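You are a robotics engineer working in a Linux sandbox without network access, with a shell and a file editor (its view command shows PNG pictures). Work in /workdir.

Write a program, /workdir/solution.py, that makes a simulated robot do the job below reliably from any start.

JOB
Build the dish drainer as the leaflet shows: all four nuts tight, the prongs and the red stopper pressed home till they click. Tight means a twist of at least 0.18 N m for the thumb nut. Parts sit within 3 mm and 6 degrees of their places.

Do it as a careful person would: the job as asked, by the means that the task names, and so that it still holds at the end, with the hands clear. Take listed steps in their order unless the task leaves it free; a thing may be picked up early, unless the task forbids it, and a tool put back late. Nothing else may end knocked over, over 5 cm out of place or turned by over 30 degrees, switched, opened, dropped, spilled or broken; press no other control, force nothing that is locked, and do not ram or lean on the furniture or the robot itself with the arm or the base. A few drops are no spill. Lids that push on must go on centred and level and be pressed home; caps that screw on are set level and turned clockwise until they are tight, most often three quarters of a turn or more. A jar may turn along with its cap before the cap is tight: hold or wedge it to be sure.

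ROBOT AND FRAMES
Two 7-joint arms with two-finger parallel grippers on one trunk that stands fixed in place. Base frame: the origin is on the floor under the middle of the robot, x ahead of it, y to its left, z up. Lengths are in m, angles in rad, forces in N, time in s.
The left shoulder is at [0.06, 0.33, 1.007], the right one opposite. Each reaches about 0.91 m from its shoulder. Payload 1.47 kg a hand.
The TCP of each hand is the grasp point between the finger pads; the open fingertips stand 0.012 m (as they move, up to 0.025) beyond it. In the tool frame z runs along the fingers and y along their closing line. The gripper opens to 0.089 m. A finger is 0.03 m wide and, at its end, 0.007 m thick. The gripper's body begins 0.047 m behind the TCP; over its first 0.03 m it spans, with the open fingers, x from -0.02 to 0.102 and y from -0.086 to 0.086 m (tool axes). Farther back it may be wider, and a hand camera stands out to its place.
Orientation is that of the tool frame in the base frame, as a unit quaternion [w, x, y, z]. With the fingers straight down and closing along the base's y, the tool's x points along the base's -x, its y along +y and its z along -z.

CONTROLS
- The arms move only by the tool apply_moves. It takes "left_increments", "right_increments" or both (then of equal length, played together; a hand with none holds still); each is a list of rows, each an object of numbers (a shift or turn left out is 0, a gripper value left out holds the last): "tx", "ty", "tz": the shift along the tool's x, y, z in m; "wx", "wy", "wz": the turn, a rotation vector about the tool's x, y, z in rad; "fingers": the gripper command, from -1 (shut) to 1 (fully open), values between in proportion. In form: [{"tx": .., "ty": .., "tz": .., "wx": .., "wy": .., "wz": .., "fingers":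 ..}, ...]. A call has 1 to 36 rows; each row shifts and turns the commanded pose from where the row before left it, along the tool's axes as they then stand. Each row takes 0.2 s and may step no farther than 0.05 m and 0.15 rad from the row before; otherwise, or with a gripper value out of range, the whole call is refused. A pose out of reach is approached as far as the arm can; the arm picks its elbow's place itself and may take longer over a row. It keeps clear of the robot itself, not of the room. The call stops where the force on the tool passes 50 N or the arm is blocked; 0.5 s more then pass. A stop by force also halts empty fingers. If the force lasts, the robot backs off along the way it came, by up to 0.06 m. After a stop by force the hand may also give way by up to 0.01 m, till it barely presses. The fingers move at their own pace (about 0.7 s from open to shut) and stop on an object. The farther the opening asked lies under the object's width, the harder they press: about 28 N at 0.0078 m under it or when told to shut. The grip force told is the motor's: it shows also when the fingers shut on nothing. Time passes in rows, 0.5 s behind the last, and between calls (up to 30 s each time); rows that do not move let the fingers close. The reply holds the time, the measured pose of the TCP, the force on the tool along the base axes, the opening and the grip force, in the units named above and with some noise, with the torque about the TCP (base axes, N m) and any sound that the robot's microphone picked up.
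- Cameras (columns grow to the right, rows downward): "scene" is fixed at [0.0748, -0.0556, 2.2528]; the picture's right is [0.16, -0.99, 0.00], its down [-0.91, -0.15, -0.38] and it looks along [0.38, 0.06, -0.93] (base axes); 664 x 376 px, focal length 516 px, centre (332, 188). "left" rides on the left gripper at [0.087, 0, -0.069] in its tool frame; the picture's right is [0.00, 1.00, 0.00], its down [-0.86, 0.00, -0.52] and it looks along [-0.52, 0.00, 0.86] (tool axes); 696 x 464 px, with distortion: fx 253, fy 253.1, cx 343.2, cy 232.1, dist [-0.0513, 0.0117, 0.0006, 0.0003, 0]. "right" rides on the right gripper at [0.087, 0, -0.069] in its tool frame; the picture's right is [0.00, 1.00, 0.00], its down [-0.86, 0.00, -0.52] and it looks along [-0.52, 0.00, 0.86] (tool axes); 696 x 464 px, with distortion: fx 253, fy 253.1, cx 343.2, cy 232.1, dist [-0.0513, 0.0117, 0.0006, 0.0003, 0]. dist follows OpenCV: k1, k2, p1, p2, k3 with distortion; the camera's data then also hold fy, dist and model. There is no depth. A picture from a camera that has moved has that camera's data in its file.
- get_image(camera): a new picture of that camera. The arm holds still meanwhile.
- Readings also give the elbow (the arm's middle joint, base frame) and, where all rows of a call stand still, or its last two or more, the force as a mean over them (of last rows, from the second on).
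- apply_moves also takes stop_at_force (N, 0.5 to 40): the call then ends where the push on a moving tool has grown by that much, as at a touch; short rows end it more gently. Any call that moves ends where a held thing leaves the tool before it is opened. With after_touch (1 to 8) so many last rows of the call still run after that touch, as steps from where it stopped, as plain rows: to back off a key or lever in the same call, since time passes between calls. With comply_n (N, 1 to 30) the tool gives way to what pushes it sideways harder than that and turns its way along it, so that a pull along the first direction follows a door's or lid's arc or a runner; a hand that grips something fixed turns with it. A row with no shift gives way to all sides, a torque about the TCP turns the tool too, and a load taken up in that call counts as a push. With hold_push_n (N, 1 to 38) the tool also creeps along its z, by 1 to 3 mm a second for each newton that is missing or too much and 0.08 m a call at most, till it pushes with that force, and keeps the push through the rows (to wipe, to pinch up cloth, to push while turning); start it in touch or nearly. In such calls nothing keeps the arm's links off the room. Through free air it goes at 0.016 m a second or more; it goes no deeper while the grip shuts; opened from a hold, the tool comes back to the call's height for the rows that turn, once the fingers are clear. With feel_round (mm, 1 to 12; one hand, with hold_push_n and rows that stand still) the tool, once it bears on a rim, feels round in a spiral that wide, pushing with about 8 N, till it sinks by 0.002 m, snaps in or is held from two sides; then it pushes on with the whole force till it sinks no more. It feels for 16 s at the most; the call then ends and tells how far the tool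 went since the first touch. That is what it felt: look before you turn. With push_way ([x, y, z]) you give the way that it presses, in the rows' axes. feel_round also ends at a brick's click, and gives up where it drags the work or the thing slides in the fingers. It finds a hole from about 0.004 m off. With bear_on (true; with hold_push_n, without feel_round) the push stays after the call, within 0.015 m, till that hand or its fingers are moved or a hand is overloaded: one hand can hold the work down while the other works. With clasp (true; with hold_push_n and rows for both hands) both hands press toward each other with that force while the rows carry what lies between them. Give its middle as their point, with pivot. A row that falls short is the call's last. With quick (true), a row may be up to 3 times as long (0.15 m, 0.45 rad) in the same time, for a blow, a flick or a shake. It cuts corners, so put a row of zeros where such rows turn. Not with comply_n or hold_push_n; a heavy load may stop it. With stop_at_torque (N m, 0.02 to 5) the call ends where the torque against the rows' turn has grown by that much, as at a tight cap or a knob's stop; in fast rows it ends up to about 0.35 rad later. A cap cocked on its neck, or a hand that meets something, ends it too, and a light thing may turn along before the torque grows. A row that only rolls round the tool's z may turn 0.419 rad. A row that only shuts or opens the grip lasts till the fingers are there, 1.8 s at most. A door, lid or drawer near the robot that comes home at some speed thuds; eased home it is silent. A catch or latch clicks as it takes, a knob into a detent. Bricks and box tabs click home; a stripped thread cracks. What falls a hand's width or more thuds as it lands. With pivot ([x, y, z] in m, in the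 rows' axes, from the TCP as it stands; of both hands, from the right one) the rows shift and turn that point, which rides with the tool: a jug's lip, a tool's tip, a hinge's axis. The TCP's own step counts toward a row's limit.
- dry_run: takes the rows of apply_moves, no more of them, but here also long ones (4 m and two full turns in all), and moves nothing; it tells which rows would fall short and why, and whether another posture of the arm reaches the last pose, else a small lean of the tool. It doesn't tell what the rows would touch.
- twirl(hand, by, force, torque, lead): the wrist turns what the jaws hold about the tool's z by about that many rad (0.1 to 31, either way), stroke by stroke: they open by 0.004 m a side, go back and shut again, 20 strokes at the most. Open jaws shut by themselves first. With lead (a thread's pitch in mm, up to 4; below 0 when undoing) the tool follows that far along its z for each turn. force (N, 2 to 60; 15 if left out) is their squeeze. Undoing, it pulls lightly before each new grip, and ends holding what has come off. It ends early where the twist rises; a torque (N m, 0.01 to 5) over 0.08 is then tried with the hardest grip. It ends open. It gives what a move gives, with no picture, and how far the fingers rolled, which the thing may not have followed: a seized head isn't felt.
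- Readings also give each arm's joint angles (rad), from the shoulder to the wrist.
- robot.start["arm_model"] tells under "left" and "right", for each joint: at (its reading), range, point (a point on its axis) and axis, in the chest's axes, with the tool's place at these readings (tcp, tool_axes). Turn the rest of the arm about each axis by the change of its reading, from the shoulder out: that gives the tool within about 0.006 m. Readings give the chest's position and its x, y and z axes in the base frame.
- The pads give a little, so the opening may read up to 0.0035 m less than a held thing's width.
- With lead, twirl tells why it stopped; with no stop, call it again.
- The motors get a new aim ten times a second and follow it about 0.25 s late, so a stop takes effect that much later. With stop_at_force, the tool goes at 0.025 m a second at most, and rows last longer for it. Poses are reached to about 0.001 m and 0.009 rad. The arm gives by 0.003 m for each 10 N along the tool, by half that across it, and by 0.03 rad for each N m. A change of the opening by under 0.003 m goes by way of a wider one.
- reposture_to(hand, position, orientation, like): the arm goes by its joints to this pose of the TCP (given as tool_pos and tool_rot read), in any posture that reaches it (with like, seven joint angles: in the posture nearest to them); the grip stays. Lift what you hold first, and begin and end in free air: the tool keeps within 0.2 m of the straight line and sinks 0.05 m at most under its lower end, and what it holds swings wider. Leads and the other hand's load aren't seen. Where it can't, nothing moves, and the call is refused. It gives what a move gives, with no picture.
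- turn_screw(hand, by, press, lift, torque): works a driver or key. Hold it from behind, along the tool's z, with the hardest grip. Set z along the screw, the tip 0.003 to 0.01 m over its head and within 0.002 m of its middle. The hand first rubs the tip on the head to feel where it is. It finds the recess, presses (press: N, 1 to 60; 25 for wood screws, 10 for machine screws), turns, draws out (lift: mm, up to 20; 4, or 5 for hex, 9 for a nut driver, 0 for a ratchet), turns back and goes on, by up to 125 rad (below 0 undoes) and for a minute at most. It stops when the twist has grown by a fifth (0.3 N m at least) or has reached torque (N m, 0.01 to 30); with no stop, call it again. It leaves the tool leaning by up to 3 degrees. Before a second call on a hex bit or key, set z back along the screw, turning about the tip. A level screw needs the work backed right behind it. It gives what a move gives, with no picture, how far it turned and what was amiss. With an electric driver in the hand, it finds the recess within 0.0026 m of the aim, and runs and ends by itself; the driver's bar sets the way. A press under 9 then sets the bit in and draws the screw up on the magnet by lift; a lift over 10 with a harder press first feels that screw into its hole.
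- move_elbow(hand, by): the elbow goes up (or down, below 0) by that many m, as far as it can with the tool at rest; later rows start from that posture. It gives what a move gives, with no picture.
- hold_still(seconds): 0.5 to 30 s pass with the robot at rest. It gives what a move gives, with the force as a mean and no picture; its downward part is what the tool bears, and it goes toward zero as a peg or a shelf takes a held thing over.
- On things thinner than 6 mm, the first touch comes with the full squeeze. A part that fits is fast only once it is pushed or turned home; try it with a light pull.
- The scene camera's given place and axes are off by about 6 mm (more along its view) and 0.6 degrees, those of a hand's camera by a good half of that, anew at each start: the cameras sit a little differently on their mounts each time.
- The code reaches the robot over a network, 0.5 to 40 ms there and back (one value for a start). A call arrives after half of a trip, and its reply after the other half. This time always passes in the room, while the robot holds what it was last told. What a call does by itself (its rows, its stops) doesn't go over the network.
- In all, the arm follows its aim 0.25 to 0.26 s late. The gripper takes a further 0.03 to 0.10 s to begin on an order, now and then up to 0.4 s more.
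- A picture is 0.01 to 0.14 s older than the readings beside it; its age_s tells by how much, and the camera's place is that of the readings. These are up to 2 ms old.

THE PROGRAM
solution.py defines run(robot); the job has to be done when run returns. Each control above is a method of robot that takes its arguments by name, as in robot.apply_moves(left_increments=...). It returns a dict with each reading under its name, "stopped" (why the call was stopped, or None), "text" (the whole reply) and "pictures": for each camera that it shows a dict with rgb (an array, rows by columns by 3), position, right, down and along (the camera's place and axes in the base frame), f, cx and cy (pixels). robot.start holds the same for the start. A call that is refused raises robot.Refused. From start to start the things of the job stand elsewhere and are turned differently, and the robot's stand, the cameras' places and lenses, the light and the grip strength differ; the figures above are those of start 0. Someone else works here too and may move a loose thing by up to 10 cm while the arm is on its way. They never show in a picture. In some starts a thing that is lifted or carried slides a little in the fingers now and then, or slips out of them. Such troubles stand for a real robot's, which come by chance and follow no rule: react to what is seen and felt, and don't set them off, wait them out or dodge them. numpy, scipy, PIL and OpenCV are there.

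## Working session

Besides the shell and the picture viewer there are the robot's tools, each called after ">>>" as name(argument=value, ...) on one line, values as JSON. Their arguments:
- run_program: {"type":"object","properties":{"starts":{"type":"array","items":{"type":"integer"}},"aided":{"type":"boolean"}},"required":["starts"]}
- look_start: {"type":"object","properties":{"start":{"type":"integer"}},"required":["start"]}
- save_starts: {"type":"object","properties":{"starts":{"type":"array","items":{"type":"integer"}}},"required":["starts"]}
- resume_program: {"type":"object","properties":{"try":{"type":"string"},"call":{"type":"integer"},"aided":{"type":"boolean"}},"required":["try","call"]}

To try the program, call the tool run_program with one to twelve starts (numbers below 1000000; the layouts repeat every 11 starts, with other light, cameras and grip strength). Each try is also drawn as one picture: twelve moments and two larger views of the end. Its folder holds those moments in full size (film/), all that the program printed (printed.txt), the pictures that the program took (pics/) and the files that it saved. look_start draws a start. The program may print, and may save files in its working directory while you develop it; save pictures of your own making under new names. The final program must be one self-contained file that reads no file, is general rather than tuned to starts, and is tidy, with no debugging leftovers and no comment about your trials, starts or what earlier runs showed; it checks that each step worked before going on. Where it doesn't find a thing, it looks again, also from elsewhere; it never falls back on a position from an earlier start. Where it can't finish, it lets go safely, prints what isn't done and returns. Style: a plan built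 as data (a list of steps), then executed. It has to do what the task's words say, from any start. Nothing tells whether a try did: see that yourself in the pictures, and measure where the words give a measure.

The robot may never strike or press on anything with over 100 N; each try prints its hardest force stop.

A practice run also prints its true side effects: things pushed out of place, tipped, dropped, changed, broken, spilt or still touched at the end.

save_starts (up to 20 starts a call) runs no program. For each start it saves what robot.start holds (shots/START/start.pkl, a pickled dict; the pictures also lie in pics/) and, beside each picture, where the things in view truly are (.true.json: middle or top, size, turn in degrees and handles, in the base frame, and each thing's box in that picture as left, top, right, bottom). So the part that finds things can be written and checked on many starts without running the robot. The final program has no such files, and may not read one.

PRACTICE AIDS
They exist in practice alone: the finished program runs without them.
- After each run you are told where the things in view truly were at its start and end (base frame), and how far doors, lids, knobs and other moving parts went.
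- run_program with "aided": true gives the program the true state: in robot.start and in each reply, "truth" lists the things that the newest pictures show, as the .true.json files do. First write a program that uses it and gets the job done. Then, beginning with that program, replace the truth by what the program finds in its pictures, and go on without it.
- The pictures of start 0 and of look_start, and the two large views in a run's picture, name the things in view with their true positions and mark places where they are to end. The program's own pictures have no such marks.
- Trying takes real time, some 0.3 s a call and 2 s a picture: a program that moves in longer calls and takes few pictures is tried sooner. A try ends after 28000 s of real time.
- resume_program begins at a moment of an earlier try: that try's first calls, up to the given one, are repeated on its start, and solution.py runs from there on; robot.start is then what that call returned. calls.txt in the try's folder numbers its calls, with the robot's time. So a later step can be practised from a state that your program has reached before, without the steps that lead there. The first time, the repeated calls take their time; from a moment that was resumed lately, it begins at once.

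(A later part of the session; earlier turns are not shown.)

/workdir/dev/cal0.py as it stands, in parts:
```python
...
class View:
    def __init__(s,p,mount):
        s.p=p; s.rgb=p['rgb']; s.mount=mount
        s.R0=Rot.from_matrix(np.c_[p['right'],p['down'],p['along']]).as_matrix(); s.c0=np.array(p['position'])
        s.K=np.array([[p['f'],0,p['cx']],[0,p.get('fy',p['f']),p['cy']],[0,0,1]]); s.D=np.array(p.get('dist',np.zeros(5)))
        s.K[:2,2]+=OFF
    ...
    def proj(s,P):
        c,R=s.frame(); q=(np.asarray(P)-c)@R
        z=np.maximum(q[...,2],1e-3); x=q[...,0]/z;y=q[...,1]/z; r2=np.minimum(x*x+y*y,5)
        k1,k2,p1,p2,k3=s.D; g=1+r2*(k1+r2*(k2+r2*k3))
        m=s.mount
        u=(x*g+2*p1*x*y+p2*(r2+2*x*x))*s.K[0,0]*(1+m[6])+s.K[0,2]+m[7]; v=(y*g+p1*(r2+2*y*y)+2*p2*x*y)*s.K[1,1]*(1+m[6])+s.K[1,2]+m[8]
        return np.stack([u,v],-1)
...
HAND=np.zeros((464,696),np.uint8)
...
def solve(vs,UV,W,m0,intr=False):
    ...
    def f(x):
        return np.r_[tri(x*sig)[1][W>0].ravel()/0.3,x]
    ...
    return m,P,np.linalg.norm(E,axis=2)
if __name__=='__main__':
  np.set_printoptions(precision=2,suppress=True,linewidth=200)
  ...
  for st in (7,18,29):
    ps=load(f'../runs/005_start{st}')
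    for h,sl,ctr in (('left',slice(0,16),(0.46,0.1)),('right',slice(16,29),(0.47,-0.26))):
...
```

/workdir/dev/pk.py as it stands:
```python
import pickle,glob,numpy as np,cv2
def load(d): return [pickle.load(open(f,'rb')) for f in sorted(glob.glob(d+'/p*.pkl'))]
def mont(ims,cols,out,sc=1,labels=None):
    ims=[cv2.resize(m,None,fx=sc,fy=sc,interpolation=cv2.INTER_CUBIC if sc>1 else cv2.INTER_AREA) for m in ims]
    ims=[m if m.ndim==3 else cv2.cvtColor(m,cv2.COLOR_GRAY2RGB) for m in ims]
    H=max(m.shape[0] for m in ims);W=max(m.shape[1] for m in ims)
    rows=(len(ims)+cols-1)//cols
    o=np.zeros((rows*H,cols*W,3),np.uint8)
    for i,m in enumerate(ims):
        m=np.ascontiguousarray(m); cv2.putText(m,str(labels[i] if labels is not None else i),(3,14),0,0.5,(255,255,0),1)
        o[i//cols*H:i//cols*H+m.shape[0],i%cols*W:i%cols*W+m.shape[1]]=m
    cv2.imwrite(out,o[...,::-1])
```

View /workdir/tmp/a.png

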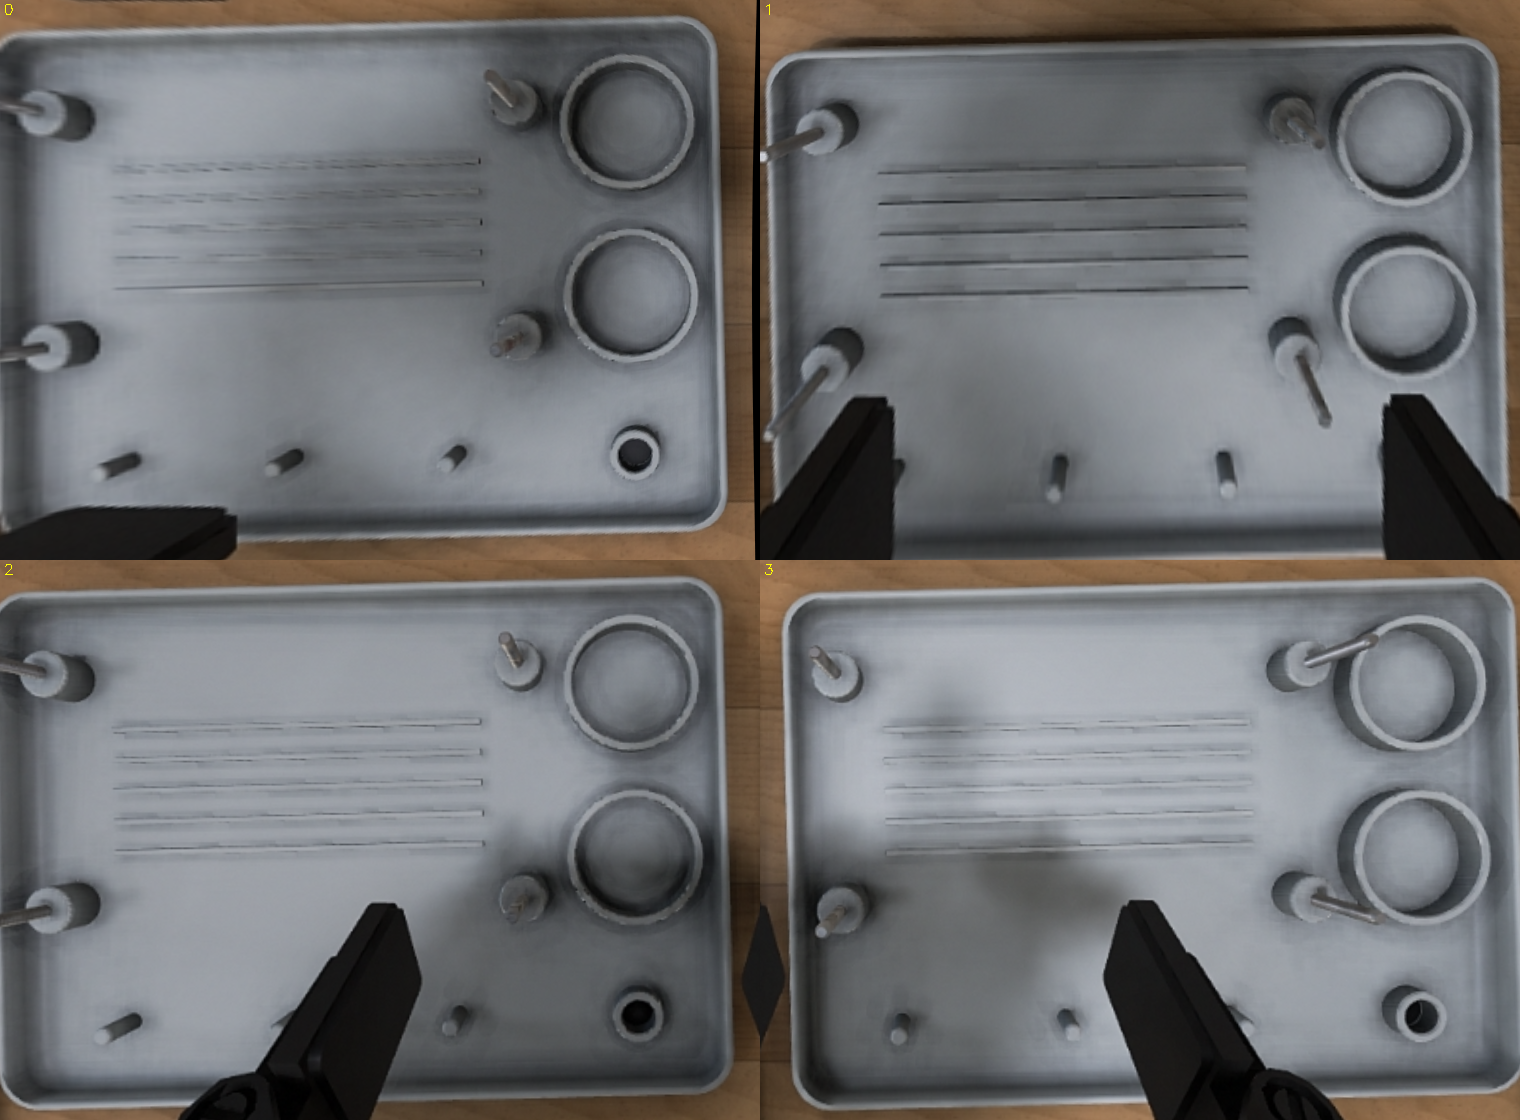

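```bash
cd /workdir/dev; cat > meas.py <<'E'
from cal0 import *
from scipy.optimize import minimize
from scipy.ndimage import map_coordinates
np.set_printoptions(precision=2,suppress=True,linewidth=200)
cal=pickle.load(open('cal.pkl','rb'))
def views(st):
    ps=load(f'../runs/005_start{st}'); vs=[View(p,cal[st,'left' if i<16 else 'right']) for i,p in enumerate(ps)]
    for v in vs: v.g=cv2.cvtColor(v.rgb,cv2.COLOR_RGB2GRAY).astype(np.float32)
    return vs
def samp(v,P):
    uv=v.proj(P); ok=(uv[...,0]>2)&(uv[...,0]<693)&(uv[...,1]>2)&(uv[...,1]<461)
    ok&=HAND[np.clip(uv[...,1],0,463).astype(int),np.clip(uv[...,0],0,695).astype(int)]==0
    ok&=np.linalg.norm(P-v.c0,axis=-1)<0.33
    return map_coordinates(v.g,[uv[...,1],uv[...,0]],order=1),ok
A=np.linspace(0,2*np.pi,60,endpoint=False);U=np.c_[np.cos(A),np.sin(A),0*A]
def edge(vs,P,N,d=0.0006):
    s=[]
    for v in vs:
        a,o=samp(v,P-N*d);b,o2=samp(v,P+N*d); s.append((a-b)[o&o2])
    return np.concatenate(s).mean()
def fit(f,x0,sc=1.0):
    x0=np.array(x0,float)
    for k in range(2):
        r=minimize(lambda x:-f(x/1000),x0,method='Nelder-Mead',options=dict(initial_simplex=np.vstack([x0,x0+np.eye(len(x0))*sc]),xatol=0.03,fatol=0.01)); x0=r.x
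    return r.x,round(-r.fun,1)
if __name__=='__main__':
  for st in (7,29):
    vs=views(st)[:17]
    def frame(x): 
        R=Rot.from_euler('z',x[2]*10).as_matrix(); return np.array([x[0],x[1],0.74]),R
    t=np.linspace(-1,1,30)
    def rim(x):
        c,R=frame(x); s=0
        for sg in (1,-1):
            for w,k in ((0,1),(x[6],-1)):
                s+=k*edge(vs,c+np.c_[t*0.15,t*0+sg*(x[4]-w),t*0+x[5]]@R.T,sg*R[:,1])+k*edge(vs,c+np.c_[t*0+sg*(x[3]-w),t*0.1,t*0+x[5]]@R.T,sg*R[:,0])
        return s
    x,s=fit(rim,[448,62,np.radians(-88.7)*100,170,120,14,3]); print('rim',x,np.degrees(x[2]/100),s)
    c,R=frame(x/1000)
    ring=lambda x: edge(vs,c+R@x[:3]+U*x[3],U)-edge(vs,c+R@x[:3]+U*x[4],U)
    disc=lambda x: edge(vs,c+R@x[:3]+U*x[3],U)
    for x0 in ([125,72,14,31,27],[125,-10,14,31,27],[125,-85,12,12,8]): print('ring',*fit(ring,x0))
    for x0 in ([-152,83,14,11],[-152,-29,14,11],[70,83,14,11],[70,-29,14,11],[-129,-88,16,4],[-48,-88,16,4],[36,-88,16,4]): print('disc',*fit(disc,x0))
    for y in (300,355):
      for xx in (-111,-75,-45,-15,15,45,75,111):
        print('hole',*fit(lambda x:-edge(vs,np.r_[x[:2],0.76]+U*x[2],U),[395+xx,y,3]))
E
python3 meas.py
```

```text
rim [ 447.99   62.88 -154.71  169.52  119.46   20.2     2.96] -88.64513754432815 319.2
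ring [127.11  71.96  17.11  31.65  28.11] 93.7
ring [127.06  -9.88  17.14  31.6   28.15] 88.4
ring [127.09 -85.88  15.2   11.68   8.05] 127.4
disc [-145.65   81.93   19.3    10.71] 32.2
disc [-145.81  -27.76   19.11   10.74] 28.6
disc [74.12 81.9  18.23 10.43] 24.0
disc [ 73.92 -27.8   18.83  10.51] 20.5
disc [-130.28  -88.38   13.45    5.39] 2.5
disc [-50.29 -88.07   8.41   7.42] 3.1
disc [ 39.69 -85.19  21.96   3.44] 27.9
hole [284.6  300.15   3.29] 62.9
hole [319.61 300.33   3.07] 61.0
hole [349.47 300.45   3.03] 61.7
hole [379.4  300.52   3.01] 71.3
hole [409.43 300.59   3.06] 66.2
hole [439.4  300.51   3.1 ] 71.6
hole [469.33 300.52   3.07] 71.0
hole [504.33 300.54   3.25] 70.0
hole [284.46 355.13   3.24] 68.3
hole [319.4  355.15   3.01] 63.8
hole [349.49 355.19   3.02] 59.6
hole [379.44 355.08   3.06] 63.0
hole [409.35 355.17   3.1 ] 61.6
hole [439.34 355.15   3.04] 64.4
hole [469.37 355.24   3.09] 75.0
hole [504.32 355.26   3.3 ] 65.4
rim [ 447.96   62.47 -154.77  169.69  119.6    20.25    3.09] -88.67761625261824 264.9
ring [127.33  71.97  17.1   31.7   28.07] 70.0
ring [127.2   -9.96  17.24  31.64  28.09] 65.4
ring [126.97 -85.64  15.78  11.64   7.93] 95.2
disc [-145.9    81.96   19.04   10.71] 29.1
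disc [-146.01  -27.84   19.04   10.73] 25.3
disc [74.35 81.81 18.33 10.55] 17.8
disc [ 73.97 -28.03  18.7   10.47] 14.2
disc [-129.81  -84.79    7.94    6.7 ] 3.7
disc [-45.69 -80.66  10.03   3.7 ] 3.8
disc [ 39.86 -85.97  21.01   3.27] 20.2
hole [284.74 300.13   3.04] 47.9
hole [319.68 300.07   2.76] 43.7
hole [349.62 300.16   2.82] 52.8
hole [379.61 300.19   2.88] 54.5
hole [409.54 300.23   2.86] 53.7
hole [439.59 300.21   2.9 ] 58.4
hole [469.6  300.23   2.9 ] 59.1
hole [504.6  300.18   3.12] 55.3
hole [284.75 355.1    3.03] 48.2
hole [319.7  355.12   2.81] 45.2
hole [349.57 355.12   2.8 ] 43.7
hole [379.51 355.1    2.84] 47.2
hole [409.48 355.11   2.86] 47.6
hole [439.44 355.11   2.84] 48.7
hole [469.48 355.19   2.86] 54.1
hole [504.49 355.19   3.1 ] 48.0
```

```bash
cd /workdir/dev; python3 - <<'E'
from meas import *
for st in (7,29):
    vs=views(st); c=np.array([0.448,0.0627,0.74]);R=Rot.from_euler('z',-88.66,degrees=True).as_matrix()
    disc=lambda x: edge(vs[:17],c+R@x[:3]+U*x[3],U)
    for x0 in ([-124,-86,21,3.3],[-42,-86,21,3.3],[40,-86,21,3.3]): print('disc',*fit(disc,x0))
    A=0;b=0
    for v in vs[16:]:
        r=v.rgb.astype(float); m=((r[...,0]>2.5*r[...,1])&(r[...,2]<r[...,1]*1.05)&(r[...,0]>50)).astype(np.uint8)
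        n,l,s,ce=cv2.connectedComponentsWithStats(m)
        if n>1 and s[1:,4].max()>150:
            k=1+s[1:,4].argmax(); print(v.at(ce[k],0.75)*1000,s[k])
vs=views(7); ims=[]
def crop(v,P,r=45):
    u,w=v.proj(np.array(P)); return cv2.getRectSubPix(v.rgb,(2*r,2*r),(float(u),float(w)))
for i in (16,17,18,19,20,21): ims.append(crop(vs[i],[0.25,-0.255,0.75]))
for i in (19,20,21,24,27,28): ims.append(crop(vs[i],[0.5,-0.28,0.80],60)[::1,::1])
mont(ims,6,'../tmp/a.png',2)
E
```

```text
disc [-120.21  -85.92   20.97    3.35] 24.6
disc [-40.26 -85.6   21.61   3.33] 26.6
disc [ 39.55 -85.19  21.93   3.43] 27.9
[[ 716.54 -536.75  750.  ]] [115 317  44  39 901]
[[ 223.56 -234.69  750.  ]] [151   0  31  33 718]
[[ 222.32 -235.81  750.  ]] [ 87 182  27  23 456]
[[ 220.55 -236.9   750.  ]] [ 58 142  36  26 601]
[[ 221.98 -234.08  750.  ]] [ 85 189  25  23 489]
[[ 706.48 -535.91  750.  ]] [ 608  236   88   54 2609]
[[ 685.8  -513.11  750.  ]] [ 571    0   66   32 1350]
[[ 221.37 -232.36  750.  ]] [540 228  23  18 283]
[[ 217.28 -228.74  750.  ]] [578 170  33  19 366]
disc [-119.95  -85.9    20.96    3.42] 21.9
disc [-39.88 -86.04  21.     3.38] 21.2
disc [ 40.04 -86.01  21.05   3.27] 20.2
[[ 718.92 -537.41  750.  ]] [120 322  42  37 826]
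[[ 228.12 -233.58  750.  ]] [338   0  22  15 290]
[[ 224.57 -234.41  750.  ]] [159  18  29  29 620]
[[ 223.85 -235.33  750.  ]] [ 95 186  26  24 432]
[[ 223.15 -236.03  750.  ]] [ 69 150  35  26 541]
[[ 223.93 -233.57  750.  ]] [ 98 195  24  24 443]
[[ 707.07 -536.66  750.  ]] [ 610  240   86   54 2469]
[[ 692.34 -518.24  750.  ]] [ 568    0   76   37 1738]
[[ 222.91 -230.98  750.  ]] [540 234  22  17 263]
[[ 220.68 -229.11  750.  ]] [574 174  32  20 336]
```

View /workdir/tmp/a.png

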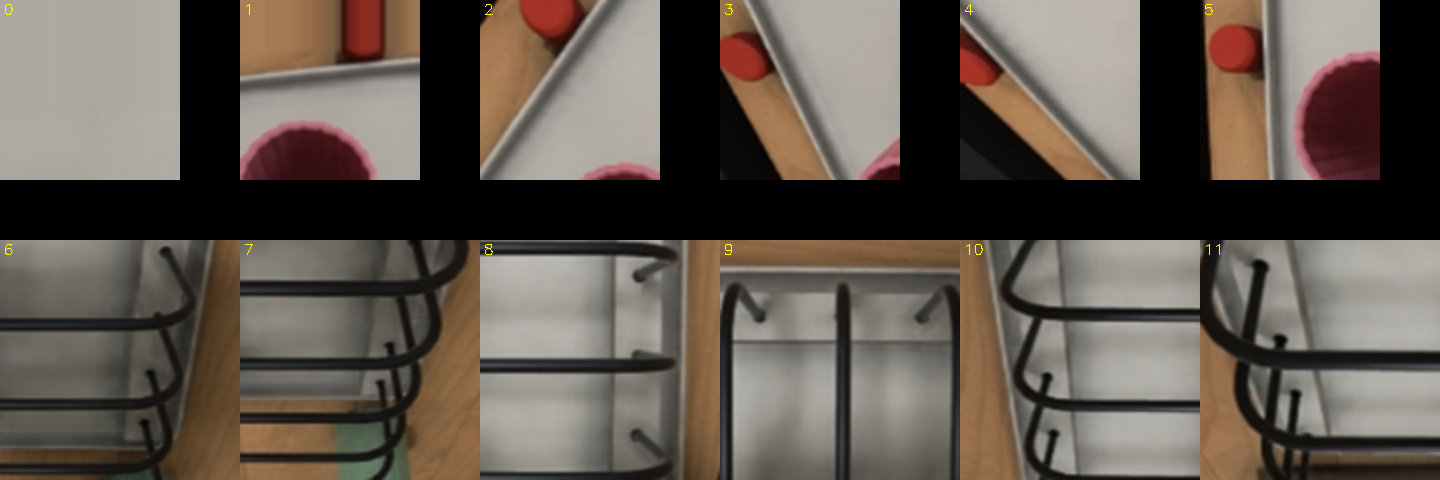

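```bash
mkdir -p /workdir/src; cd /workdir/src; cat > a_geom.py <<'E'
"""Builds the dish drainer in the leaflet's order: rails, nuts, hoops, stopper, cups, prongs."""
import cv2
import numpy as np
from scipy.ndimage import map_coordinates
from scipy.optimize import least_squares
from scipy.spatial.transform import Rotation

# ---------------------------------------------------------------------------- geometry
# A pose is a 4 x 4 matrix. Lengths are in m and angles in rad.

MM = 0.001
UP = np.array([0.0, 0.0, 1.0])


def pose(position=(0, 0, 0), rotvec=(0, 0, 0)):
    out = np.eye(4)
    out[:3, :3] = cv2.Rodrigues(np.array(rotvec, float))[0]
    out[:3, 3] = position
    return out


def shift(x=0.0, y=0.0, z=0.0):
    return pose((x, y, z))


def upright(position, yaw=0.0):
    return pose(position, (0, 0, yaw))


def spin(yaw):
    return pose(rotvec=(0, 0, yaw))


def inverse(frame):
    return np.linalg.inv(frame)


def apply(frame, points):
    return np.asarray(points, float) @ frame[:3, :3].T + frame[:3, 3]


def rotvec_of(frame):
    return Rotation.from_matrix(frame[:3, :3]).as_rotvec()


def yaw_of(frame):
    return np.arctan2(frame[1, 0], frame[0, 0])


def tilt_of(frame):
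    return np.arccos(np.clip(frame[2, 2], -1, 1))


def wrap(angle):
    return (angle + np.pi) % (2 * np.pi) - np.pi


def norm(vectors):
    return np.linalg.norm(vectors, axis=-1)


def unit(vectors):
    return vectors / np.maximum(norm(vectors), 1e-12)[..., None]


def circle(count):
    angles = np.linspace(0, 2 * np.pi, count, endpoint=False)
    return np.c_[np.cos(angles), np.sin(angles), np.zeros(count)]


def nudged(frame, step):
    """The pose shifted by step[:3] and turned about its own origin by step[3:], along the base axes."""
    out = pose(rotvec=step[3:6]) @ frame
    out[:3, 3] = frame[:3, 3] + step[:3]
    return out


def difference(goal, start):
    """The step that nudged() needs to take start to goal."""
    return np.r_[goal[:3, 3] - start[:3, 3], rotvec_of(goal @ inverse(start))]


def tool_pose(position, yaw, lean=0.0):
    """Fingers down with the camera on the side yaw; lean swings the fingertips toward that side."""
    return upright(position, yaw) @ pose(rotvec=(0, -lean, 0)) @ pose(rotvec=(np.pi, 0, 0))


E
cat > b_view.py <<'E'
# ---------------------------------------------------------------------------- pictures

CAMERA_IN_TOOL = np.array([[0, -0.8562, -0.5167, 0.0868],
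                           [1, 0, 0, 0],
                           [0, -0.5167, 0.8562, -0.0693],
                           [0, 0, 0, 1]])


class View:
    """A picture with its camera. mount is the camera's offset from its stated place, shared by all its views."""

    def __init__(self, picture, mount, opening=None):
        self.rgb = np.asarray(picture["rgb"]).astype(np.float32)
        self.height, self.width = self.rgb.shape[:2]
        axes = np.c_[picture["right"], picture["down"], picture["along"]]
        self.stated = pose(picture["position"], Rotation.from_matrix(axes).as_rotvec())
        self.lens = np.array([[picture["f"], 0, picture["cx"] - 0.5],
                              [0, picture.get("fy", picture["f"]), picture["cy"] - 0.5],
                              [0, 0, 1.0]])
        self.distortion = np.array(picture.get("dist", np.zeros(5)), float)
        self.mount, self.opening = mount, opening
        self._clear = None

    @property
    def frame(self):
        return self.stated @ pose(self.mount[:3], self.mount[3:])

    @property
    def eye(self):
        return self.frame[:3, 3]

    @property
    def tool(self):
        return self.stated @ inverse(CAMERA_IN_TOOL)

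    def project(self, points):
        local = apply(inverse(self.frame), points)
        depth = np.maximum(local[..., 2], 1e-3)
        x, y = local[..., 0] / depth, local[..., 1] / depth
        r2 = np.minimum(x * x + y * y, 5.0)
        k1, k2, p1, p2, k3 = self.distortion
        gain = 1 + r2 * (k1 + r2 * (k2 + r2 * k3)) + np.clip(2 * (p1 * y + p2 * x), -0.01, 0.01)
        return np.stack([(x * gain + p2 * r2) * self.lens[0, 0] + self.lens[0, 2],
                         (y * gain + p1 * r2) * self.lens[1, 1] + self.lens[1, 2]], -1)

    def bearings(self, pixels):
        """Unit rays in the camera's own axes."""
        flat = cv2.undistortPointsIter(np.asarray(pixels, float).reshape(-1, 1, 2), self.lens, self.distortion,
                                       None, None, (3, 20, 1e-6)).reshape(-1, 2)
        return unit(np.c_[flat, np.ones(len(flat))]).reshape(np.shape(pixels)[:-1] + (3,))

    def rays(self, pixels):
        return self.bearings(pixels) @ self.frame[:3, :3].T

    def at_height(self, pixels, z):
        rays = self.rays(pixels)
        return self.eye + rays * ((z - self.eye[2]) / np.minimum(rays[..., 2], -1e-3))[..., None]

    @property
    def clear(self):
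        if self._clear is None:
            self._clear = 1 - HAND
        return self._clear

    def shows(self, pixels):
        u, v = np.rint(np.clip(pixels, -9, 9999)).astype(int).T
        inside = (u >= 2) & (u < self.width - 2) & (v >= 2) & (v < self.height - 2)
        return (inside & (self.clear[v.clip(0, self.height - 1), u.clip(0, self.width - 1)] > 0)).T


def sample(image, pixels):
    return map_coordinates(image, [pixels[..., 1], pixels[..., 0]], order=1, mode="nearest")


def hull_outline(view, pieces, spacing=2.5):
    """Points on the outline of a union of convex point sets, and their outward directions in the picture."""
    hulls = []
    for piece in pieces:
        pixels = view.project(piece)
        order = cv2.convexHull(pixels.astype(np.float32), returnPoints=False)[:, 0]
        along = np.roll(pixels[order], -1, 0) - pixels[order]
        hulls.append((piece[order], pixels[order], norm(along), unit(along)[:, ::-1] * [1, -1]))
    points, outward = [], []
    for index, (corners, _, lengths, normals) in enumerate(hulls):
        ends = np.cumsum(lengths)
        stations = np.arange(0, ends[-1], max(spacing, ends[-1] / 200))
        side = np.searchsorted(ends, stations, side="right")
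        rest = ((ends[side] - stations) / lengths[side])[:, None]
        spots = corners[side] * rest + np.roll(corners, -1, 0)[side] * (1 - rest)
        probes = view.project(spots) + 1.5 * normals[side]
        keep = np.ones(len(spots), bool)
        for other, (_, pixels, _, others) in enumerate(hulls):
            if other != index:
                keep &= (probes @ others.T - (pixels * others).sum(1)).max(1) > 0
        points.append(spots[keep])
        outward.append(normals[side][keep])
    return np.vstack(points), np.vstack(outward)


def edge_outline(view, points, tangents, normals):
    """The same for given edges, each with its direction and its outward side in space."""
    pixels = view.project(points)
    across = unit(view.project(points + 1e-4 * tangents) - pixels)[:, ::-1] * [1, -1]
    side = np.sign(((view.project(points + 1e-4 * normals) - pixels) * across).sum(1))
    return points, across * side[:, None]


def find_edges(view, image, points, outward, reach):
    """For each outline point: how far out (px) the image falls most steeply, how steeply, and whether it shows."""
    offsets = np.arange(-reach - 1.5, reach + 1.6, 0.5)
    pixels = view.project(points)
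    profile = sample(image, pixels[:, None] + offsets[:, None] * outward[:, None])
    fall = profile[:, :-4] - profile[:, 4:]
    offsets = offsets[2:-2]
    peak = (fall[:, 1:-1] >= fall[:, :-2]) & (fall[:, 1:-1] >= fall[:, 2:])
    best = 1 + np.argmax(fall[:, 1:-1] * peak * (1 - 0.5 * (offsets[1:-1] / reach) ** 2), 1)
    rows = np.arange(len(best))
    before, here, after = fall[rows, best - 1], fall[rows, best], fall[rows, best + 1]
    found = offsets[best] + 0.25 * np.clip((after - before) / np.maximum(2 * here - before - after, 1e-6), -1, 1)
    shown = view.shows(pixels + 2 * outward) & view.shows(pixels - 2 * outward)
    hidden = ~view.shows(pixels + found[:, None] * outward)
    return found, np.where(peak[rows, best - 1] & ~hidden, here, 0), shown


E
cd ../dev; cat > meas2.py <<'E'
import pickle,sys
from pk import *
from cal0 import HAND
exec(open('../src/a_geom.py').read());exec(open('../src/b_view.py').read())
np.set_printoptions(precision=2,suppress=True,linewidth=200)
cal=pickle.load(open('cal.pkl','rb'))
def views(st):
    ps=load(f'../runs/005_start{st}'); return [View(p,cal[st,'left' if i<16 else 'right'][:6]) for i,p in enumerate(ps)]
C=circle(36)
def lathe(c,*segs): return [np.vstack([C*r+[0,0,h]+c for h,r in s]) for s in segs]
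def gfit(vs,outl,w,x0,name,maxd=0.33):
    x=np.array(x0,float)
    vs=[v for v in vs if norm(v.eye-np.r_[x[:2]*MM,0.76])<maxd]
    for reach in (6,5,4,3,3,2,2,2):
        J=[];r=[]
        for v in vs:
            P,N=outl(v,x*MM); f,s,ok=find_edges(v,v.rgb@np.float32(w),P,N,reach); ok&=s>8
            if ok.sum()<10: continue
            uv=v.project(P)[ok];N=N[ok]; cols=[]
            for k in range(len(x)):
                y=x.copy();y[k]+=0.2; P2,N2=outl(v,y*MM); u2=v.project(P2)
                j=(norm(uv[:,None]-u2[None])+5*norm(N[:,None]-N2[None])).argmin(1); cols.append(np.clip(((u2[j]-uv)*unit(N+N2[j])).sum(1)/0.2,-4,4))
            J.append(np.array(cols).T);r.append(f[ok])
        J=np.vstack(J);r=np.concatenate(r);wt=1/(1+(r/(reach/4))**2)
        x+=np.linalg.solve(J.T@(J*wt[:,None])+0.3*np.eye(len(x)),J.T@(wt*r))
    print(name,x,len(r),np.median(abs(r)).round(2)); return x
def hoop(v,x):
    # x,y,yaw,lean,half,top,bend,r
    h,top,b,r=x[4:8]; a=np.linspace(0,np.pi/2,12)
    side=np.vstack([np.c_[np.full(15,h),np.linspace(0.018,top-b-0.002,15)],np.c_[h-b+b*np.cos(a),top-b+b*np.sin(a)],np.c_[np.linspace(h-b-0.002,0.001,12),np.full(12,top)]])
    L=np.vstack([side,side[::-1]*[-1,1]]);L=np.c_[L[:,0],0*L[:,0],L[:,1]]
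    P=apply(upright([x[0],x[1],0.747],x[2]*10)@pose(rotvec=(x[3]*10,0,0)),L);T=unit(np.gradient(P,axis=0));S=unit(np.cross(T,P-v.eye))
    return edge_outline(v,np.vstack([P+r*S,P-r*S]),np.vstack([T,T]),np.vstack([S,-S]))
if __name__=='__main__':
  for st in (7,29):
    vs=views(st)
    gfit(vs,lambda v,x:hull_outline(v,lathe([x[0],x[1],0.744],[(0,x[2]),(x[3],x[2])])),[-1,0,0],[363,413,13,16],'nut')
    gfit(vs,lambda v,x:hull_outline(v,lathe([x[0],x[1],0.744],[(0,x[2]),(x[3],x[2])],[(x[3],x[4]),(x[6]-x[5],x[5]),(x[6]-0.5*x[5],x[5]*.866),(x[6]-0.134*x[5],x[5]*.5),(x[6],0)])),[-1,0.5,0.3],[424,493,14,4,8,5,87],'prong',0.4)
    gfit(vs,lambda v,x:hull_outline(v,lathe([x[0],x[1],0.74],[(0,x[2]),(x[3],x[2])],[(x[3],x[4]),(x[5],x[4])])),[0.5,-1,0],[224,-235,8,8,11,18],'stopper')
    gfit(vs,lambda v,x:hull_outline(v,lathe([x[0],x[1],0.74],[(0,x[2]),(x[3],x[4])])),[-1,1,0],[529,-443,27,88,27],'green',0.4)
    gfit(vs,lambda v,x:hull_outline(v,lathe([x[0],x[1],0.744],[(0,x[2]),(x[3],x[4])])),[0.5,-1,0.5],[352,-269,27,88,27],'pink')
    for y in (-166,-205,-243,-281,-318,-356): gfit(vs,hoop,[-1,0,0],[470,y-3,0,-7,55,85,20,2.4],'hoop')
E
python3 meas2.py
```

```text
nut [362.28 413.56  13.08  14.58] 73 0.4
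prong [423.35 493.85  14.1    3.03   7.63   6.78  88.2 ] 229 0.2
stopper [ 222.71 -234.88    8.2     5.03   12.26   11.09] 38 0.17Traceback (most recent call last):
  File "/workdir/dev/meas2.py", line 40, in <module>
    gfit(vs,lambda v,x:hull_outline(v,lathe([x[0],x[1],0.74],[(0,x[2]),(x[3],x[4])])),[-1,1,0],[529,-443,27,88,27],'green',0.4)
    ~~~~^^^^^^^^^^^^^^^^^^^^^^^^^^^^^^^^^^^^^^^^^^^^^^^^^^^^^^^^^^^^^^^^^^^^^^^^^^^^^^^^^^^^^^^^^^^^^^^^^^^^^^^^^^^^^^^^^^^^^^^
  File "/workdir/dev/meas2.py", line 17, in gfit
    P,N=outl(v,x*MM); f,s,ok=find_edges(v,v.rgb@np.float32(w),P,N,reach); ok&=s>8
        ~~~~^^^^^^^^
  File "/workdir/dev/meas2.py", line 40, in <lambda>
    gfit(vs,lambda v,x:hull_outline(v,lathe([x[0],x[1],0.74],[(0,x[2]),(x[3],x[4])])),[-1,1,0],[529,-443,27,88,27],'green',0.4)
                       ~~~~~~~~~~~~^^^^^^^^^^^^^^^^^^^^^^^^^^^^^^^^^^^^^^^^^^^^^^^^^^
  File "<string>", line 88, in hull_outline
IndexError: index 38 is out of bounds for axis 0 with size 38
```

```bash
cd /workdir/dev; python3 - <<'E'
s=open('../src/b_view.py').read()
s=s.replace("stations = np.arange(0, ends[-1], max(spacing, ends[-1] / 200))","stations = np.linspace(0, ends[-1], int(np.clip(ends[-1] / spacing, 1, 200)), endpoint=False)")
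s=s.replace('side = np.searchsorted(ends, stations, side="right")','side = np.searchsorted(ends, stations)').replace("/ lengths[side])","/ np.maximum(lengths[side], 1e-9))")
open('../src/b_view.py','w').write(s)
E
python3 meas2.py
```

```text
nut [362.27 413.45  13.08  14.66] 71 0.37
prong [423.35 493.85  14.09   3.     7.63   6.79  88.17] 228 0.2
stopper [ 222.89 -234.87    8.      5.36   12.24   11.3 ] 35 0.15
green [ 528.76 -444.03   27.1    87.51   26.93] 745 0.25
pink [ 351.39 -268.91   26.8    88.25   26.83] 902 0.28
hoop [ 469.83 -170.09    0.24   -8.46   55.15   84.75   25.11    2.21] 2174 0.36
hoop [ 469.83 -208.13    0.03   -7.52   55.18   85.28   25.65    2.18] 1952 0.23
hoop [ 469.82 -246.39   -0.08   -7.95   55.21   85.39   25.68    2.2 ] 1939 0.23
hoop [ 469.79 -284.68   -0.08   -8.05   55.23   85.32   25.61    2.21] 1782 0.27
hoop [ 469.72 -322.54   -0.15   -8.07   55.26   85.34   25.7     2.21] 1608 0.22
hoop [ 469.7  -360.69   -0.19   -8.07   55.32   85.27   25.72    2.23] 1323 0.23
nut [362.62 413.4   12.79  15.2 ] 69 0.41
prong [423.57 493.04  13.45   4.48   7.5    6.62  88.95] 214 0.15
stopper [ 224.39 -234.81    8.95    5.05   12.22   11.09] 41 0.09
green [ 528.98 -442.53   26.68   87.55   26.83] 647 0.22
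pink [ 352.49 -268.35   26.65   87.92   26.68] 788 0.27
hoop [ 470.12 -169.79   -0.16   -7.76   54.91   85.02   25.27    2.26] 2173 0.33
hoop [ 470.35 -207.81   -0.13   -7.31   54.96   85.12   25.31    2.29] 1958 0.2
hoop [ 470.28 -245.79   -0.14   -7.56   54.92   85.35   25.56    2.31] 1806 0.18
hoop [ 470.25 -283.78   -0.13   -7.53   54.89   85.31   25.47    2.31] 1762 0.19
hoop [ 470.2  -321.67   -0.17   -7.86   54.92   85.33   25.42    2.3 ] 1588 0.15
hoop [ 470.19 -359.61   -0.22   -7.92   54.89   85.39   25.55    2.31] 1318 0.19
```

```bash
cd /workdir/dev; cat > arm0.py <<'E'
import time
LOG=open('log.txt','w')
def log(*a): print(*a,file=LOG,flush=True)
np.set_printoptions(precision=2,suppress=True,linewidth=200)
class Arm:
    def __init__(s,robot,side):
        s.robot,s.side,s.reply=robot,side,robot.start; s.sh=np.array([0.06,0.33 if side=='left' else -0.33,1.007]); s.aim=s.tool; s.t0=time.time()
    def get(s,k): return s.reply[s.side+'_'+k]
    @property
    def tool(s):
        w,*v=s.get('tool_rot'); return pose(s.get('tool_pos'),Rotation.from_quat([*v,w]).as_rotvec())
    def note(s,tag):
        r=s.reply
        ex={k:v for k,v in r.items() if not k.startswith(('left_','right_','chest')) and k not in('text','time','truth','pictures','stopped') and 'allow' not in k}
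        log(tag,r['time'],round(time.time()-s.t0),s.tool[:3,3]*1000,'e',difference(s.tool,s.aim).round(4)*1000,'F',s.get('force'),s.get('wrist_torque'),'w',s.get('width'),s.get('finger_force'),r['stopped'] or '',ex or '')
    def call(s,rows,tag='',**k):
        s.reply=s.robot.apply_moves(**{s.side+'_increments':rows},**k); s.note(tag)
        if s.reply['stopped'] or 'hold_push_n' in k or 'comply_n' in k or 'out of reach' in s.reply['text']: s.aim=s.tool
    def coords(s,T):
        a,b,c=Rotation.from_matrix(T[:3,:3]*[1,-1,-1]).as_euler('ZYX'); d=T[:3,3]-s.sh; az=np.arctan2(d[1],d[0])
        return np.r_[T[:3,3],az+wrap(a-az),b,c]
    def path(s,goals,step=0.045):
        out=[];A=s.aim
        for B in goals:
            a,b=s.coords(A),s.coords(B); n=int(max(norm(b[:3]-a[:3])/step,np.abs(b[3:]-a[3:]).sum()/0.14))+1
            for t in np.arange(1,n+1)/n:
                x=a+(b-a)*t; T=pose(x[:3],Rotation.from_euler('ZYX',x[3:]).as_rotvec()); T[:3,1:3]*=-1; out.append(T)
            A=B
        return out
    def go(s,*goals,step=0.045,w=None,tag='go',still=1,**k):
        P=s.path(goals,step); P+=[P[-1]]*still
        for i in range(0,len(P),36):
            rows=[]
            for T in P[i:i+36]:
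                D=inverse(s.aim)@T; s.aim=T; rows.append(dict(zip(('tx','ty','tz','wx','wy','wz'),np.r_[D[:3,3],rotvec_of(D)].round(7).tolist())))
            if w is not None: rows[0]['fingers']=w/0.04435-1
            s.call(rows,tag,**k)
            if s.reply['stopped']: break
    def grip(s,w): s.call([{'fingers':w/0.04435-1}],'grip')
    def fine(s,T,n=3):
        for i in range(n):
            e=difference(T,s.tool)
            if norm(e[:2])<0.0003 and norm(e[3:])<0.003: break
            s.go(nudged(s.aim,e),tag='fine',still=0)
    def dz(s,d,**k): s.go(shift(z=d)@s.aim,**k)
    def pic(s):
        p=s.robot.get_image(camera=s.side)['pictures'][s.side]; v=View(p,np.zeros(6)); log('  pic',difference(v.tool,s.tool)*1000)
BASE=upright([0.448,0.0627,0.74],np.radians(-88.66))
E
cat > e4.py <<'E'
def run(robot):
    L,R=Arm(robot,'left'),Arm(robot,'right')
    key=robot.start['pictures']['scene']['position'][0]
    try:
        {K7:expA,K29:expB,K18:expC}[round(float(key),3)](robot,L,R)
    except Exception:
        import traceback; log(traceback.format_exc())
def pick(A,T,w,h=0.12,shut=0):
    A.go(shift(z=h)@T,w=w); A.go(shift(z=0.03)@T); A.pic(); A.go(T,step=0.015); A.fine(T,2); A.grip(shut); A.pic(); A.dz(h); A.pic()
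def expA(robot,L,R):
    R.go(tool_pose([0.35,-0.4,1.05],1.5))
    pick(L,tool_pose([0.3944,0.3004,0.744+0.027],0.001),0.045)
    T=BASE@tool_pose([-0.036,-0.028,0.049+0.027+0.003],0)
    L.go(shift(z=0.05)@T,T); L.fine(T); L.pic()
    L.dz(-0.037,stop_at_force=5,step=0.003,tag='down'); L.pic()
    if L.tool[2,3]>0.74+0.019+0.027+0.004:
        L.call([{}]*3,'feel',hold_push_n=8,feel_round=4); L.pic()
    L.grip(0.045); L.dz(0.1); L.pic()
    pick(L,tool_pose([0.3624,0.4134,0.744+0.027],-1.2),0.05,0.14)
    T=BASE@tool_pose([-0.146,-0.028,0.049+0.027+0.003],2.5)
    L.go(shift(z=0.1)@T,T); L.fine(T); L.pic()
    L.dz(-0.02,stop_at_force=4,step=0.002,tag='down'); L.pic()
    L.call([{}]*3,'still')
    for i in range(3): L.call([{'wz':0.4}]*3,'turn',hold_push_n=3)
    L.pic()
    for i in range(4):
        L.reply=robot.twirl(hand='left',by=12,force=15,torque=0.25,lead=1.5); L.note('twirl'); log(L.reply['text'][-400:]); L.pic()
        if 'twist' in L.reply['text']: break
    L.aim=L.tool; L.grip(0.05); L.dz(0.03); L.pic(); L.grip(0); L.dz(-0.04,stop_at_force=3,step=0.002,tag='touchnut'); L.dz(0.08)
def expB(robot,L,R):
    L.go(tool_pose([0.35,0.4,1.05],-1.5))
    pick(R,tool_pose([0.224,-0.235,0.74+0.026],0.0,-0.3),0.04,0.15)
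    T=BASE@tool_pose([0.127,-0.086,0.015+0.026+0.003],np.pi/2+1.3,-0.3)
    R.go(shift(z=0.14)@T,T); R.fine(T); R.pic()
    R.dz(-0.01,stop_at_force=4,step=0.002,tag='down'); R.pic()
    for i in range(8):
        R.dz(-0.0015,tag='press',still=2)
        if R.get('force')[2]>28: break
    R.pic(); R.grip(0.04); R.dz(0.03); R.pic(); R.dz(0.11)
    pick(R,tool_pose([0.47,-0.163,0.832+0.008],0.0),0.025,0.06)
    R.dz(0.03); R.go(R.aim@pose(rotvec=(0.3,0,0))); R.pic(); R.go(R.aim@pose(rotvec=(-0.3,0,0))); R.pic(); R.dz(-0.07); R.dz(-0.025,stop_at_force=3,step=0.002,tag='hoopback'); R.pic(); R.grip(0.025); R.dz(0.06)
    pick(R,tool_pose([0.47+0.045,-0.2015,0.832-0.008],0.0),0.025,0.06)
    R.dz(-0.04); R.dz(-0.025,stop_at_force=3,step=0.002,tag='hoopback'); R.pic(); R.grip(0.025); R.dz(0.1)
    pick(R,tool_pose([0.529,-0.4428,0.74+0.08],-1.5),0.075,0.13)
    T=BASE@tool_pose([0.127,0.072,0.017+0.08+0.003],np.pi/2-1.5)
    R.go(shift(z=0.11)@T,T); R.fine(T); R.pic()
    R.dz(-0.025,stop_at_force=4,step=0.003,tag='down'); R.pic(); R.grip(0.075); R.dz(0.1); R.pic()
def expC(robot,L,R):
    R.go(tool_pose([0.35,-0.4,1.05],1.5))
    pick(L,tool_pose([0.4235,0.4935,0.744+0.07],-0.5),0.04,0.12)
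    T=BASE@tool_pose([-0.12,-0.086,0.021+0.07+0.003],np.pi/2-0.5)
    L.go(shift(z=0.1)@T,T); L.fine(T); L.pic()
    L.dz(-0.025,stop_at_force=4,step=0.002,tag='down'); L.pic()
    if L.tool[2,3]>0.74+0.021+0.07-0.002:
        L.call([{}]*3,'feel',hold_push_n=8,feel_round=4); L.pic()
    for i in range(10):
        L.dz(-0.0015,tag='press',still=2)
        if L.get('force')[2]>28: break
    L.pic(); L.grip(0.04); L.dz(0.06); L.pic()
    T=tool_pose([0.28,0.08,0.775],0)
    L.go(shift(z=0.12)@T)
    for w in (0.0,0.025,0.055,0.088):
        L.go(T,w=w,still=3); L.dz(-0.035,stop_at_force=3,step=0.002,tag='table'); L.call([{}]*3,'still')
    L.dz(0.1)
    T=BASE@tool_pose([0,-0.1185,0.02+0.014],0)
    L.go(shift(z=0.1)@T,w=0.025); L.go(T); L.grip(0); L.pic()
    for i in range(4): L.go(shift(x=-0.02)@L.aim,step=0.01,tag='drag')
    L.grip(0.025); L.dz(0.15); L.pic()
E
python3 - <<'E'
import json
k=''.join(f"K{s}={round(json.load(open(f'../runs/005_start{s}/pics/000_scene.json'))['position'][0],3)}\n" for s in (7,18,29))
open('keys.py','w').write(k); print(k)
E
cat ../src/a_geom.py ../src/b_view.py arm0.py keys.py e4.py > ../solution.py
```

```text
K7=-0.05
K18=0.125
K29=-0.009
```

>>> run_program(starts=[7,18,29], aided=true)

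```text
start 7: the program ran to its end; ended at 198 s after 55 calls; force stops 0; side effects: none; picture: runs/006_start7/film.png
truly, at the start (base frame, m): drainer base middle [0.448, 0.062, 0.764], turned -89.0 degrees; beech rail middle [0.395, 0.3, 0.752], turned 0.0 degrees; beech rail middle [0.395, 0.355, 0.752], turned 0.0 degrees; plate hoop middle [0.47, -0.166, 0.791], turned -90.0 degrees; plate hoop middle [0.47, -0.205, 0.791], turned -90.0 degrees; plate hoop middle [0.47, -0.243, 0.791], turned -90.0 degrees; plate hoop middle [0.47, -0.281, 0.791], turned -90.0 degrees; plate hoop middle [0.47, -0.318, 0.791], turned -90.0 degrees; plate hoop middle [0.47, -0.356, 0.791], turned -90.0 degrees; cutlery cup middle [0.529, -0.443, 0.784], turned 177.0 degrees; cutlery cup middle [0.352, -0.269, 0.788], turned -169.0 degrees; thumb nut middle [0.363, 0.413, 0.752], turned -44.0 degrees; thumb nut middle [0.675, 0.434, 0.748], turned 108.0 degrees; thumb nut middle [0.21, 0.205, 0.748], turned -88.0 degrees; thumb nut middle [0.265, 0.582, 0.748], turned -57.0 degrees; glass prong middle [0.219, 0.353, 0.783], turned -17.0 degrees
truly, at the end (base frame, m): drainer base middle [0.448, 0.063, 0.764], turned -89.0 degrees; beech rail middle [0.419, 0.098, 0.768], turned -88.0 degrees; beech rail middle [0.395, 0.355, 0.752], turned 0.0 degrees; plate hoop middle [0.47, -0.166, 0.791], turned -90.0 degrees; plate hoop middle [0.47, -0.205, 0.791], turned -90.0 degrees; plate hoop middle [0.47, -0.243, 0.791], turned -90.0 degrees; plate hoop middle [0.47, -0.281, 0.791], turned -90.0 degrees; plate hoop middle [0.47, -0.318, 0.791], turned -90.0 degrees; plate hoop middle [0.47, -0.356, 0.791], turned -90.0 degrees; cutlery cup middle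 [0.529, -0.443, 0.784], turned 177.0 degrees; cutlery cup middle [0.352, -0.269, 0.788], turned -169.0 degrees; thumb nut middle [0.417, 0.208, 0.784], turned 63.0 degrees; thumb nut middle [0.675, 0.434, 0.748], turned 108.0 degrees; thumb nut middle [0.21, 0.205, 0.748], turned -88.0 degrees; glass prong middle [0.219, 0.353, 0.783], turned -17.0 degrees; glass prong middle [0.424, 0.493, 0.787], turned 125.0 degrees

start 18: the program ran to its end; ended at 73 s after 57 calls; force stops 0; side effects: none; picture: runs/006_start18/film.png
truly, at the start (base frame, m): drainer base middle [0.448, 0.062, 0.764], turned -89.0 degrees; beech rail middle [0.395, 0.3, 0.752], turned 0.0 degrees; beech rail middle [0.395, 0.355, 0.752], turned 0.0 degrees; plate hoop middle [0.47, -0.166, 0.791], turned -90.0 degrees; plate hoop middle [0.47, -0.205, 0.791], turned -90.0 degrees; plate hoop middle [0.47, -0.243, 0.791], turned -90.0 degrees; plate hoop middle [0.47, -0.281, 0.791], turned -90.0 degrees; plate hoop middle [0.47, -0.318, 0.791], turned -90.0 degrees; plate hoop middle [0.47, -0.356, 0.791], turned -90.0 degrees; cutlery cup middle [0.529, -0.443, 0.784], turned 177.0 degrees; cutlery cup middle [0.352, -0.269, 0.788], turned -169.0 degrees; thumb nut middle [0.363, 0.413, 0.752], turned -44.0 degrees; thumb nut middle [0.675, 0.434, 0.748], turned 108.0 degrees; thumb nut middle [0.21, 0.205, 0.748], turned -88.0 degrees; thumb nut middle [0.265, 0.582, 0.748], turned -57.0 degrees; glass prong middle [0.219, 0.353, 0.783], turned -17.0 degrees
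truly, at the end (base frame, m): drainer base middle [0.37, 0.062, 0.764], turned -89.0 degrees; beech rail middle [0.395, 0.3, 0.752], turned 0.0 degrees; beech rail middle [0.395, 0.355, 0.752], turned 0.0 degrees; plate hoop middle [0.47, -0.166, 0.791], turned -90.0 degrees; plate hoop middle [0.47, -0.205, 0.791], turned -90.0 degrees; plate hoop middle [0.47, -0.243, 0.791], turned -90.0 degrees; plate hoop middle [0.47, -0.281, 0.791], turned -90.0 degrees; plate hoop middle [0.47, -0.318, 0.791], turned -90.0 degrees; plate hoop middle [0.47, -0.356, 0.791], turned -90.0 degrees; cutlery cup middle [0.529, -0.443, 0.784], turned 177.0 degrees; cutlery cup middle [0.352, -0.269, 0.788], turned -169.0 degrees; thumb nut middle [0.363, 0.413, 0.752], turned -44.0 degrees; thumb nut middle [0.675, 0.434, 0.748], turned 108.0 degrees; thumb nut middle [0.21, 0.205, 0.748], turned -88.0 degrees; thumb nut middle [0.265, 0.582, 0.748], turned -57.0 degrees; glass prong middle [0.219, 0.353, 0.783], turned -17.0 degrees

start 29: the program ran to its end; ended at 84 s after 84 calls; force stops 1, the hardest at 50 N; side effects: none; picture: runs/006_start29/film.png
truly, at the start (base frame, m): drainer base middle [0.448, 0.062, 0.764], turned -89.0 degrees; beech rail middle [0.395, 0.3, 0.752], turned 0.0 degrees; beech rail middle [0.395, 0.355, 0.752], turned 0.0 degrees; plate hoop middle [0.47, -0.167, 0.791], turned -90.0 degrees; plate hoop middle [0.47, -0.205, 0.791], turned -90.0 degrees; plate hoop middle [0.47, -0.243, 0.791], turned -90.0 degrees; plate hoop middle [0.47, -0.281, 0.791], turned -90.0 degrees; plate hoop middle [0.47, -0.319, 0.791], turned -90.0 degrees; plate hoop middle [0.47, -0.357, 0.791], turned -90.0 degrees; cutlery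 cup middle [0.529, -0.443, 0.784], turned 177.0 degrees; cutlery cup middle [0.352, -0.269, 0.788], turned -169.0 degrees; thumb nut middle [0.363, 0.413, 0.752], turned -44.0 degrees; thumb nut middle [0.675, 0.434, 0.748], turned 108.0 degrees; thumb nut middle [0.21, 0.205, 0.748], turned -88.0 degrees; thumb nut middle [0.266, 0.582, 0.748], turned -57.0 degrees; glass prong middle [0.219, 0.353, 0.783], turned -17.0 degrees
truly, at the end (base frame, m): drainer base middle [0.448, 0.062, 0.764], turned -89.0 degrees; beech rail middle [0.395, 0.3, 0.752], turned 0.0 degrees; beech rail middle [0.395, 0.355, 0.752], turned 0.0 degrees; plate hoop middle [0.469, -0.161, 0.791], turned -89.0 degrees; plate hoop middle [0.469, -0.199, 0.791], turned -89.0 degrees; plate hoop middle [0.47, -0.239, 0.791], turned -89.0 degrees; plate hoop middle [0.47, -0.277, 0.791], turned -89.0 degrees; plate hoop middle [0.47, -0.315, 0.791], turned -89.0 degrees; plate hoop middle [0.471, -0.353, 0.791], turned -89.0 degrees; cutlery cup middle [0.523, -0.064, 0.792], turned 179.0 degrees; cutlery cup middle [0.349, -0.268, 0.788], turned -161.0 degrees; thumb nut middle [0.363, 0.413, 0.752], turned -44.0 degrees; thumb nut middle [0.675, 0.434, 0.748], turned 108.0 degrees; thumb nut middle [0.21, 0.205, 0.748], turned -88.0 degrees; thumb nut middle [0.266, 0.582, 0.748], turned -57.0 degrees; glass prong middle [0.219, 0.353, 0.783], turned -17.0 degrees
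```

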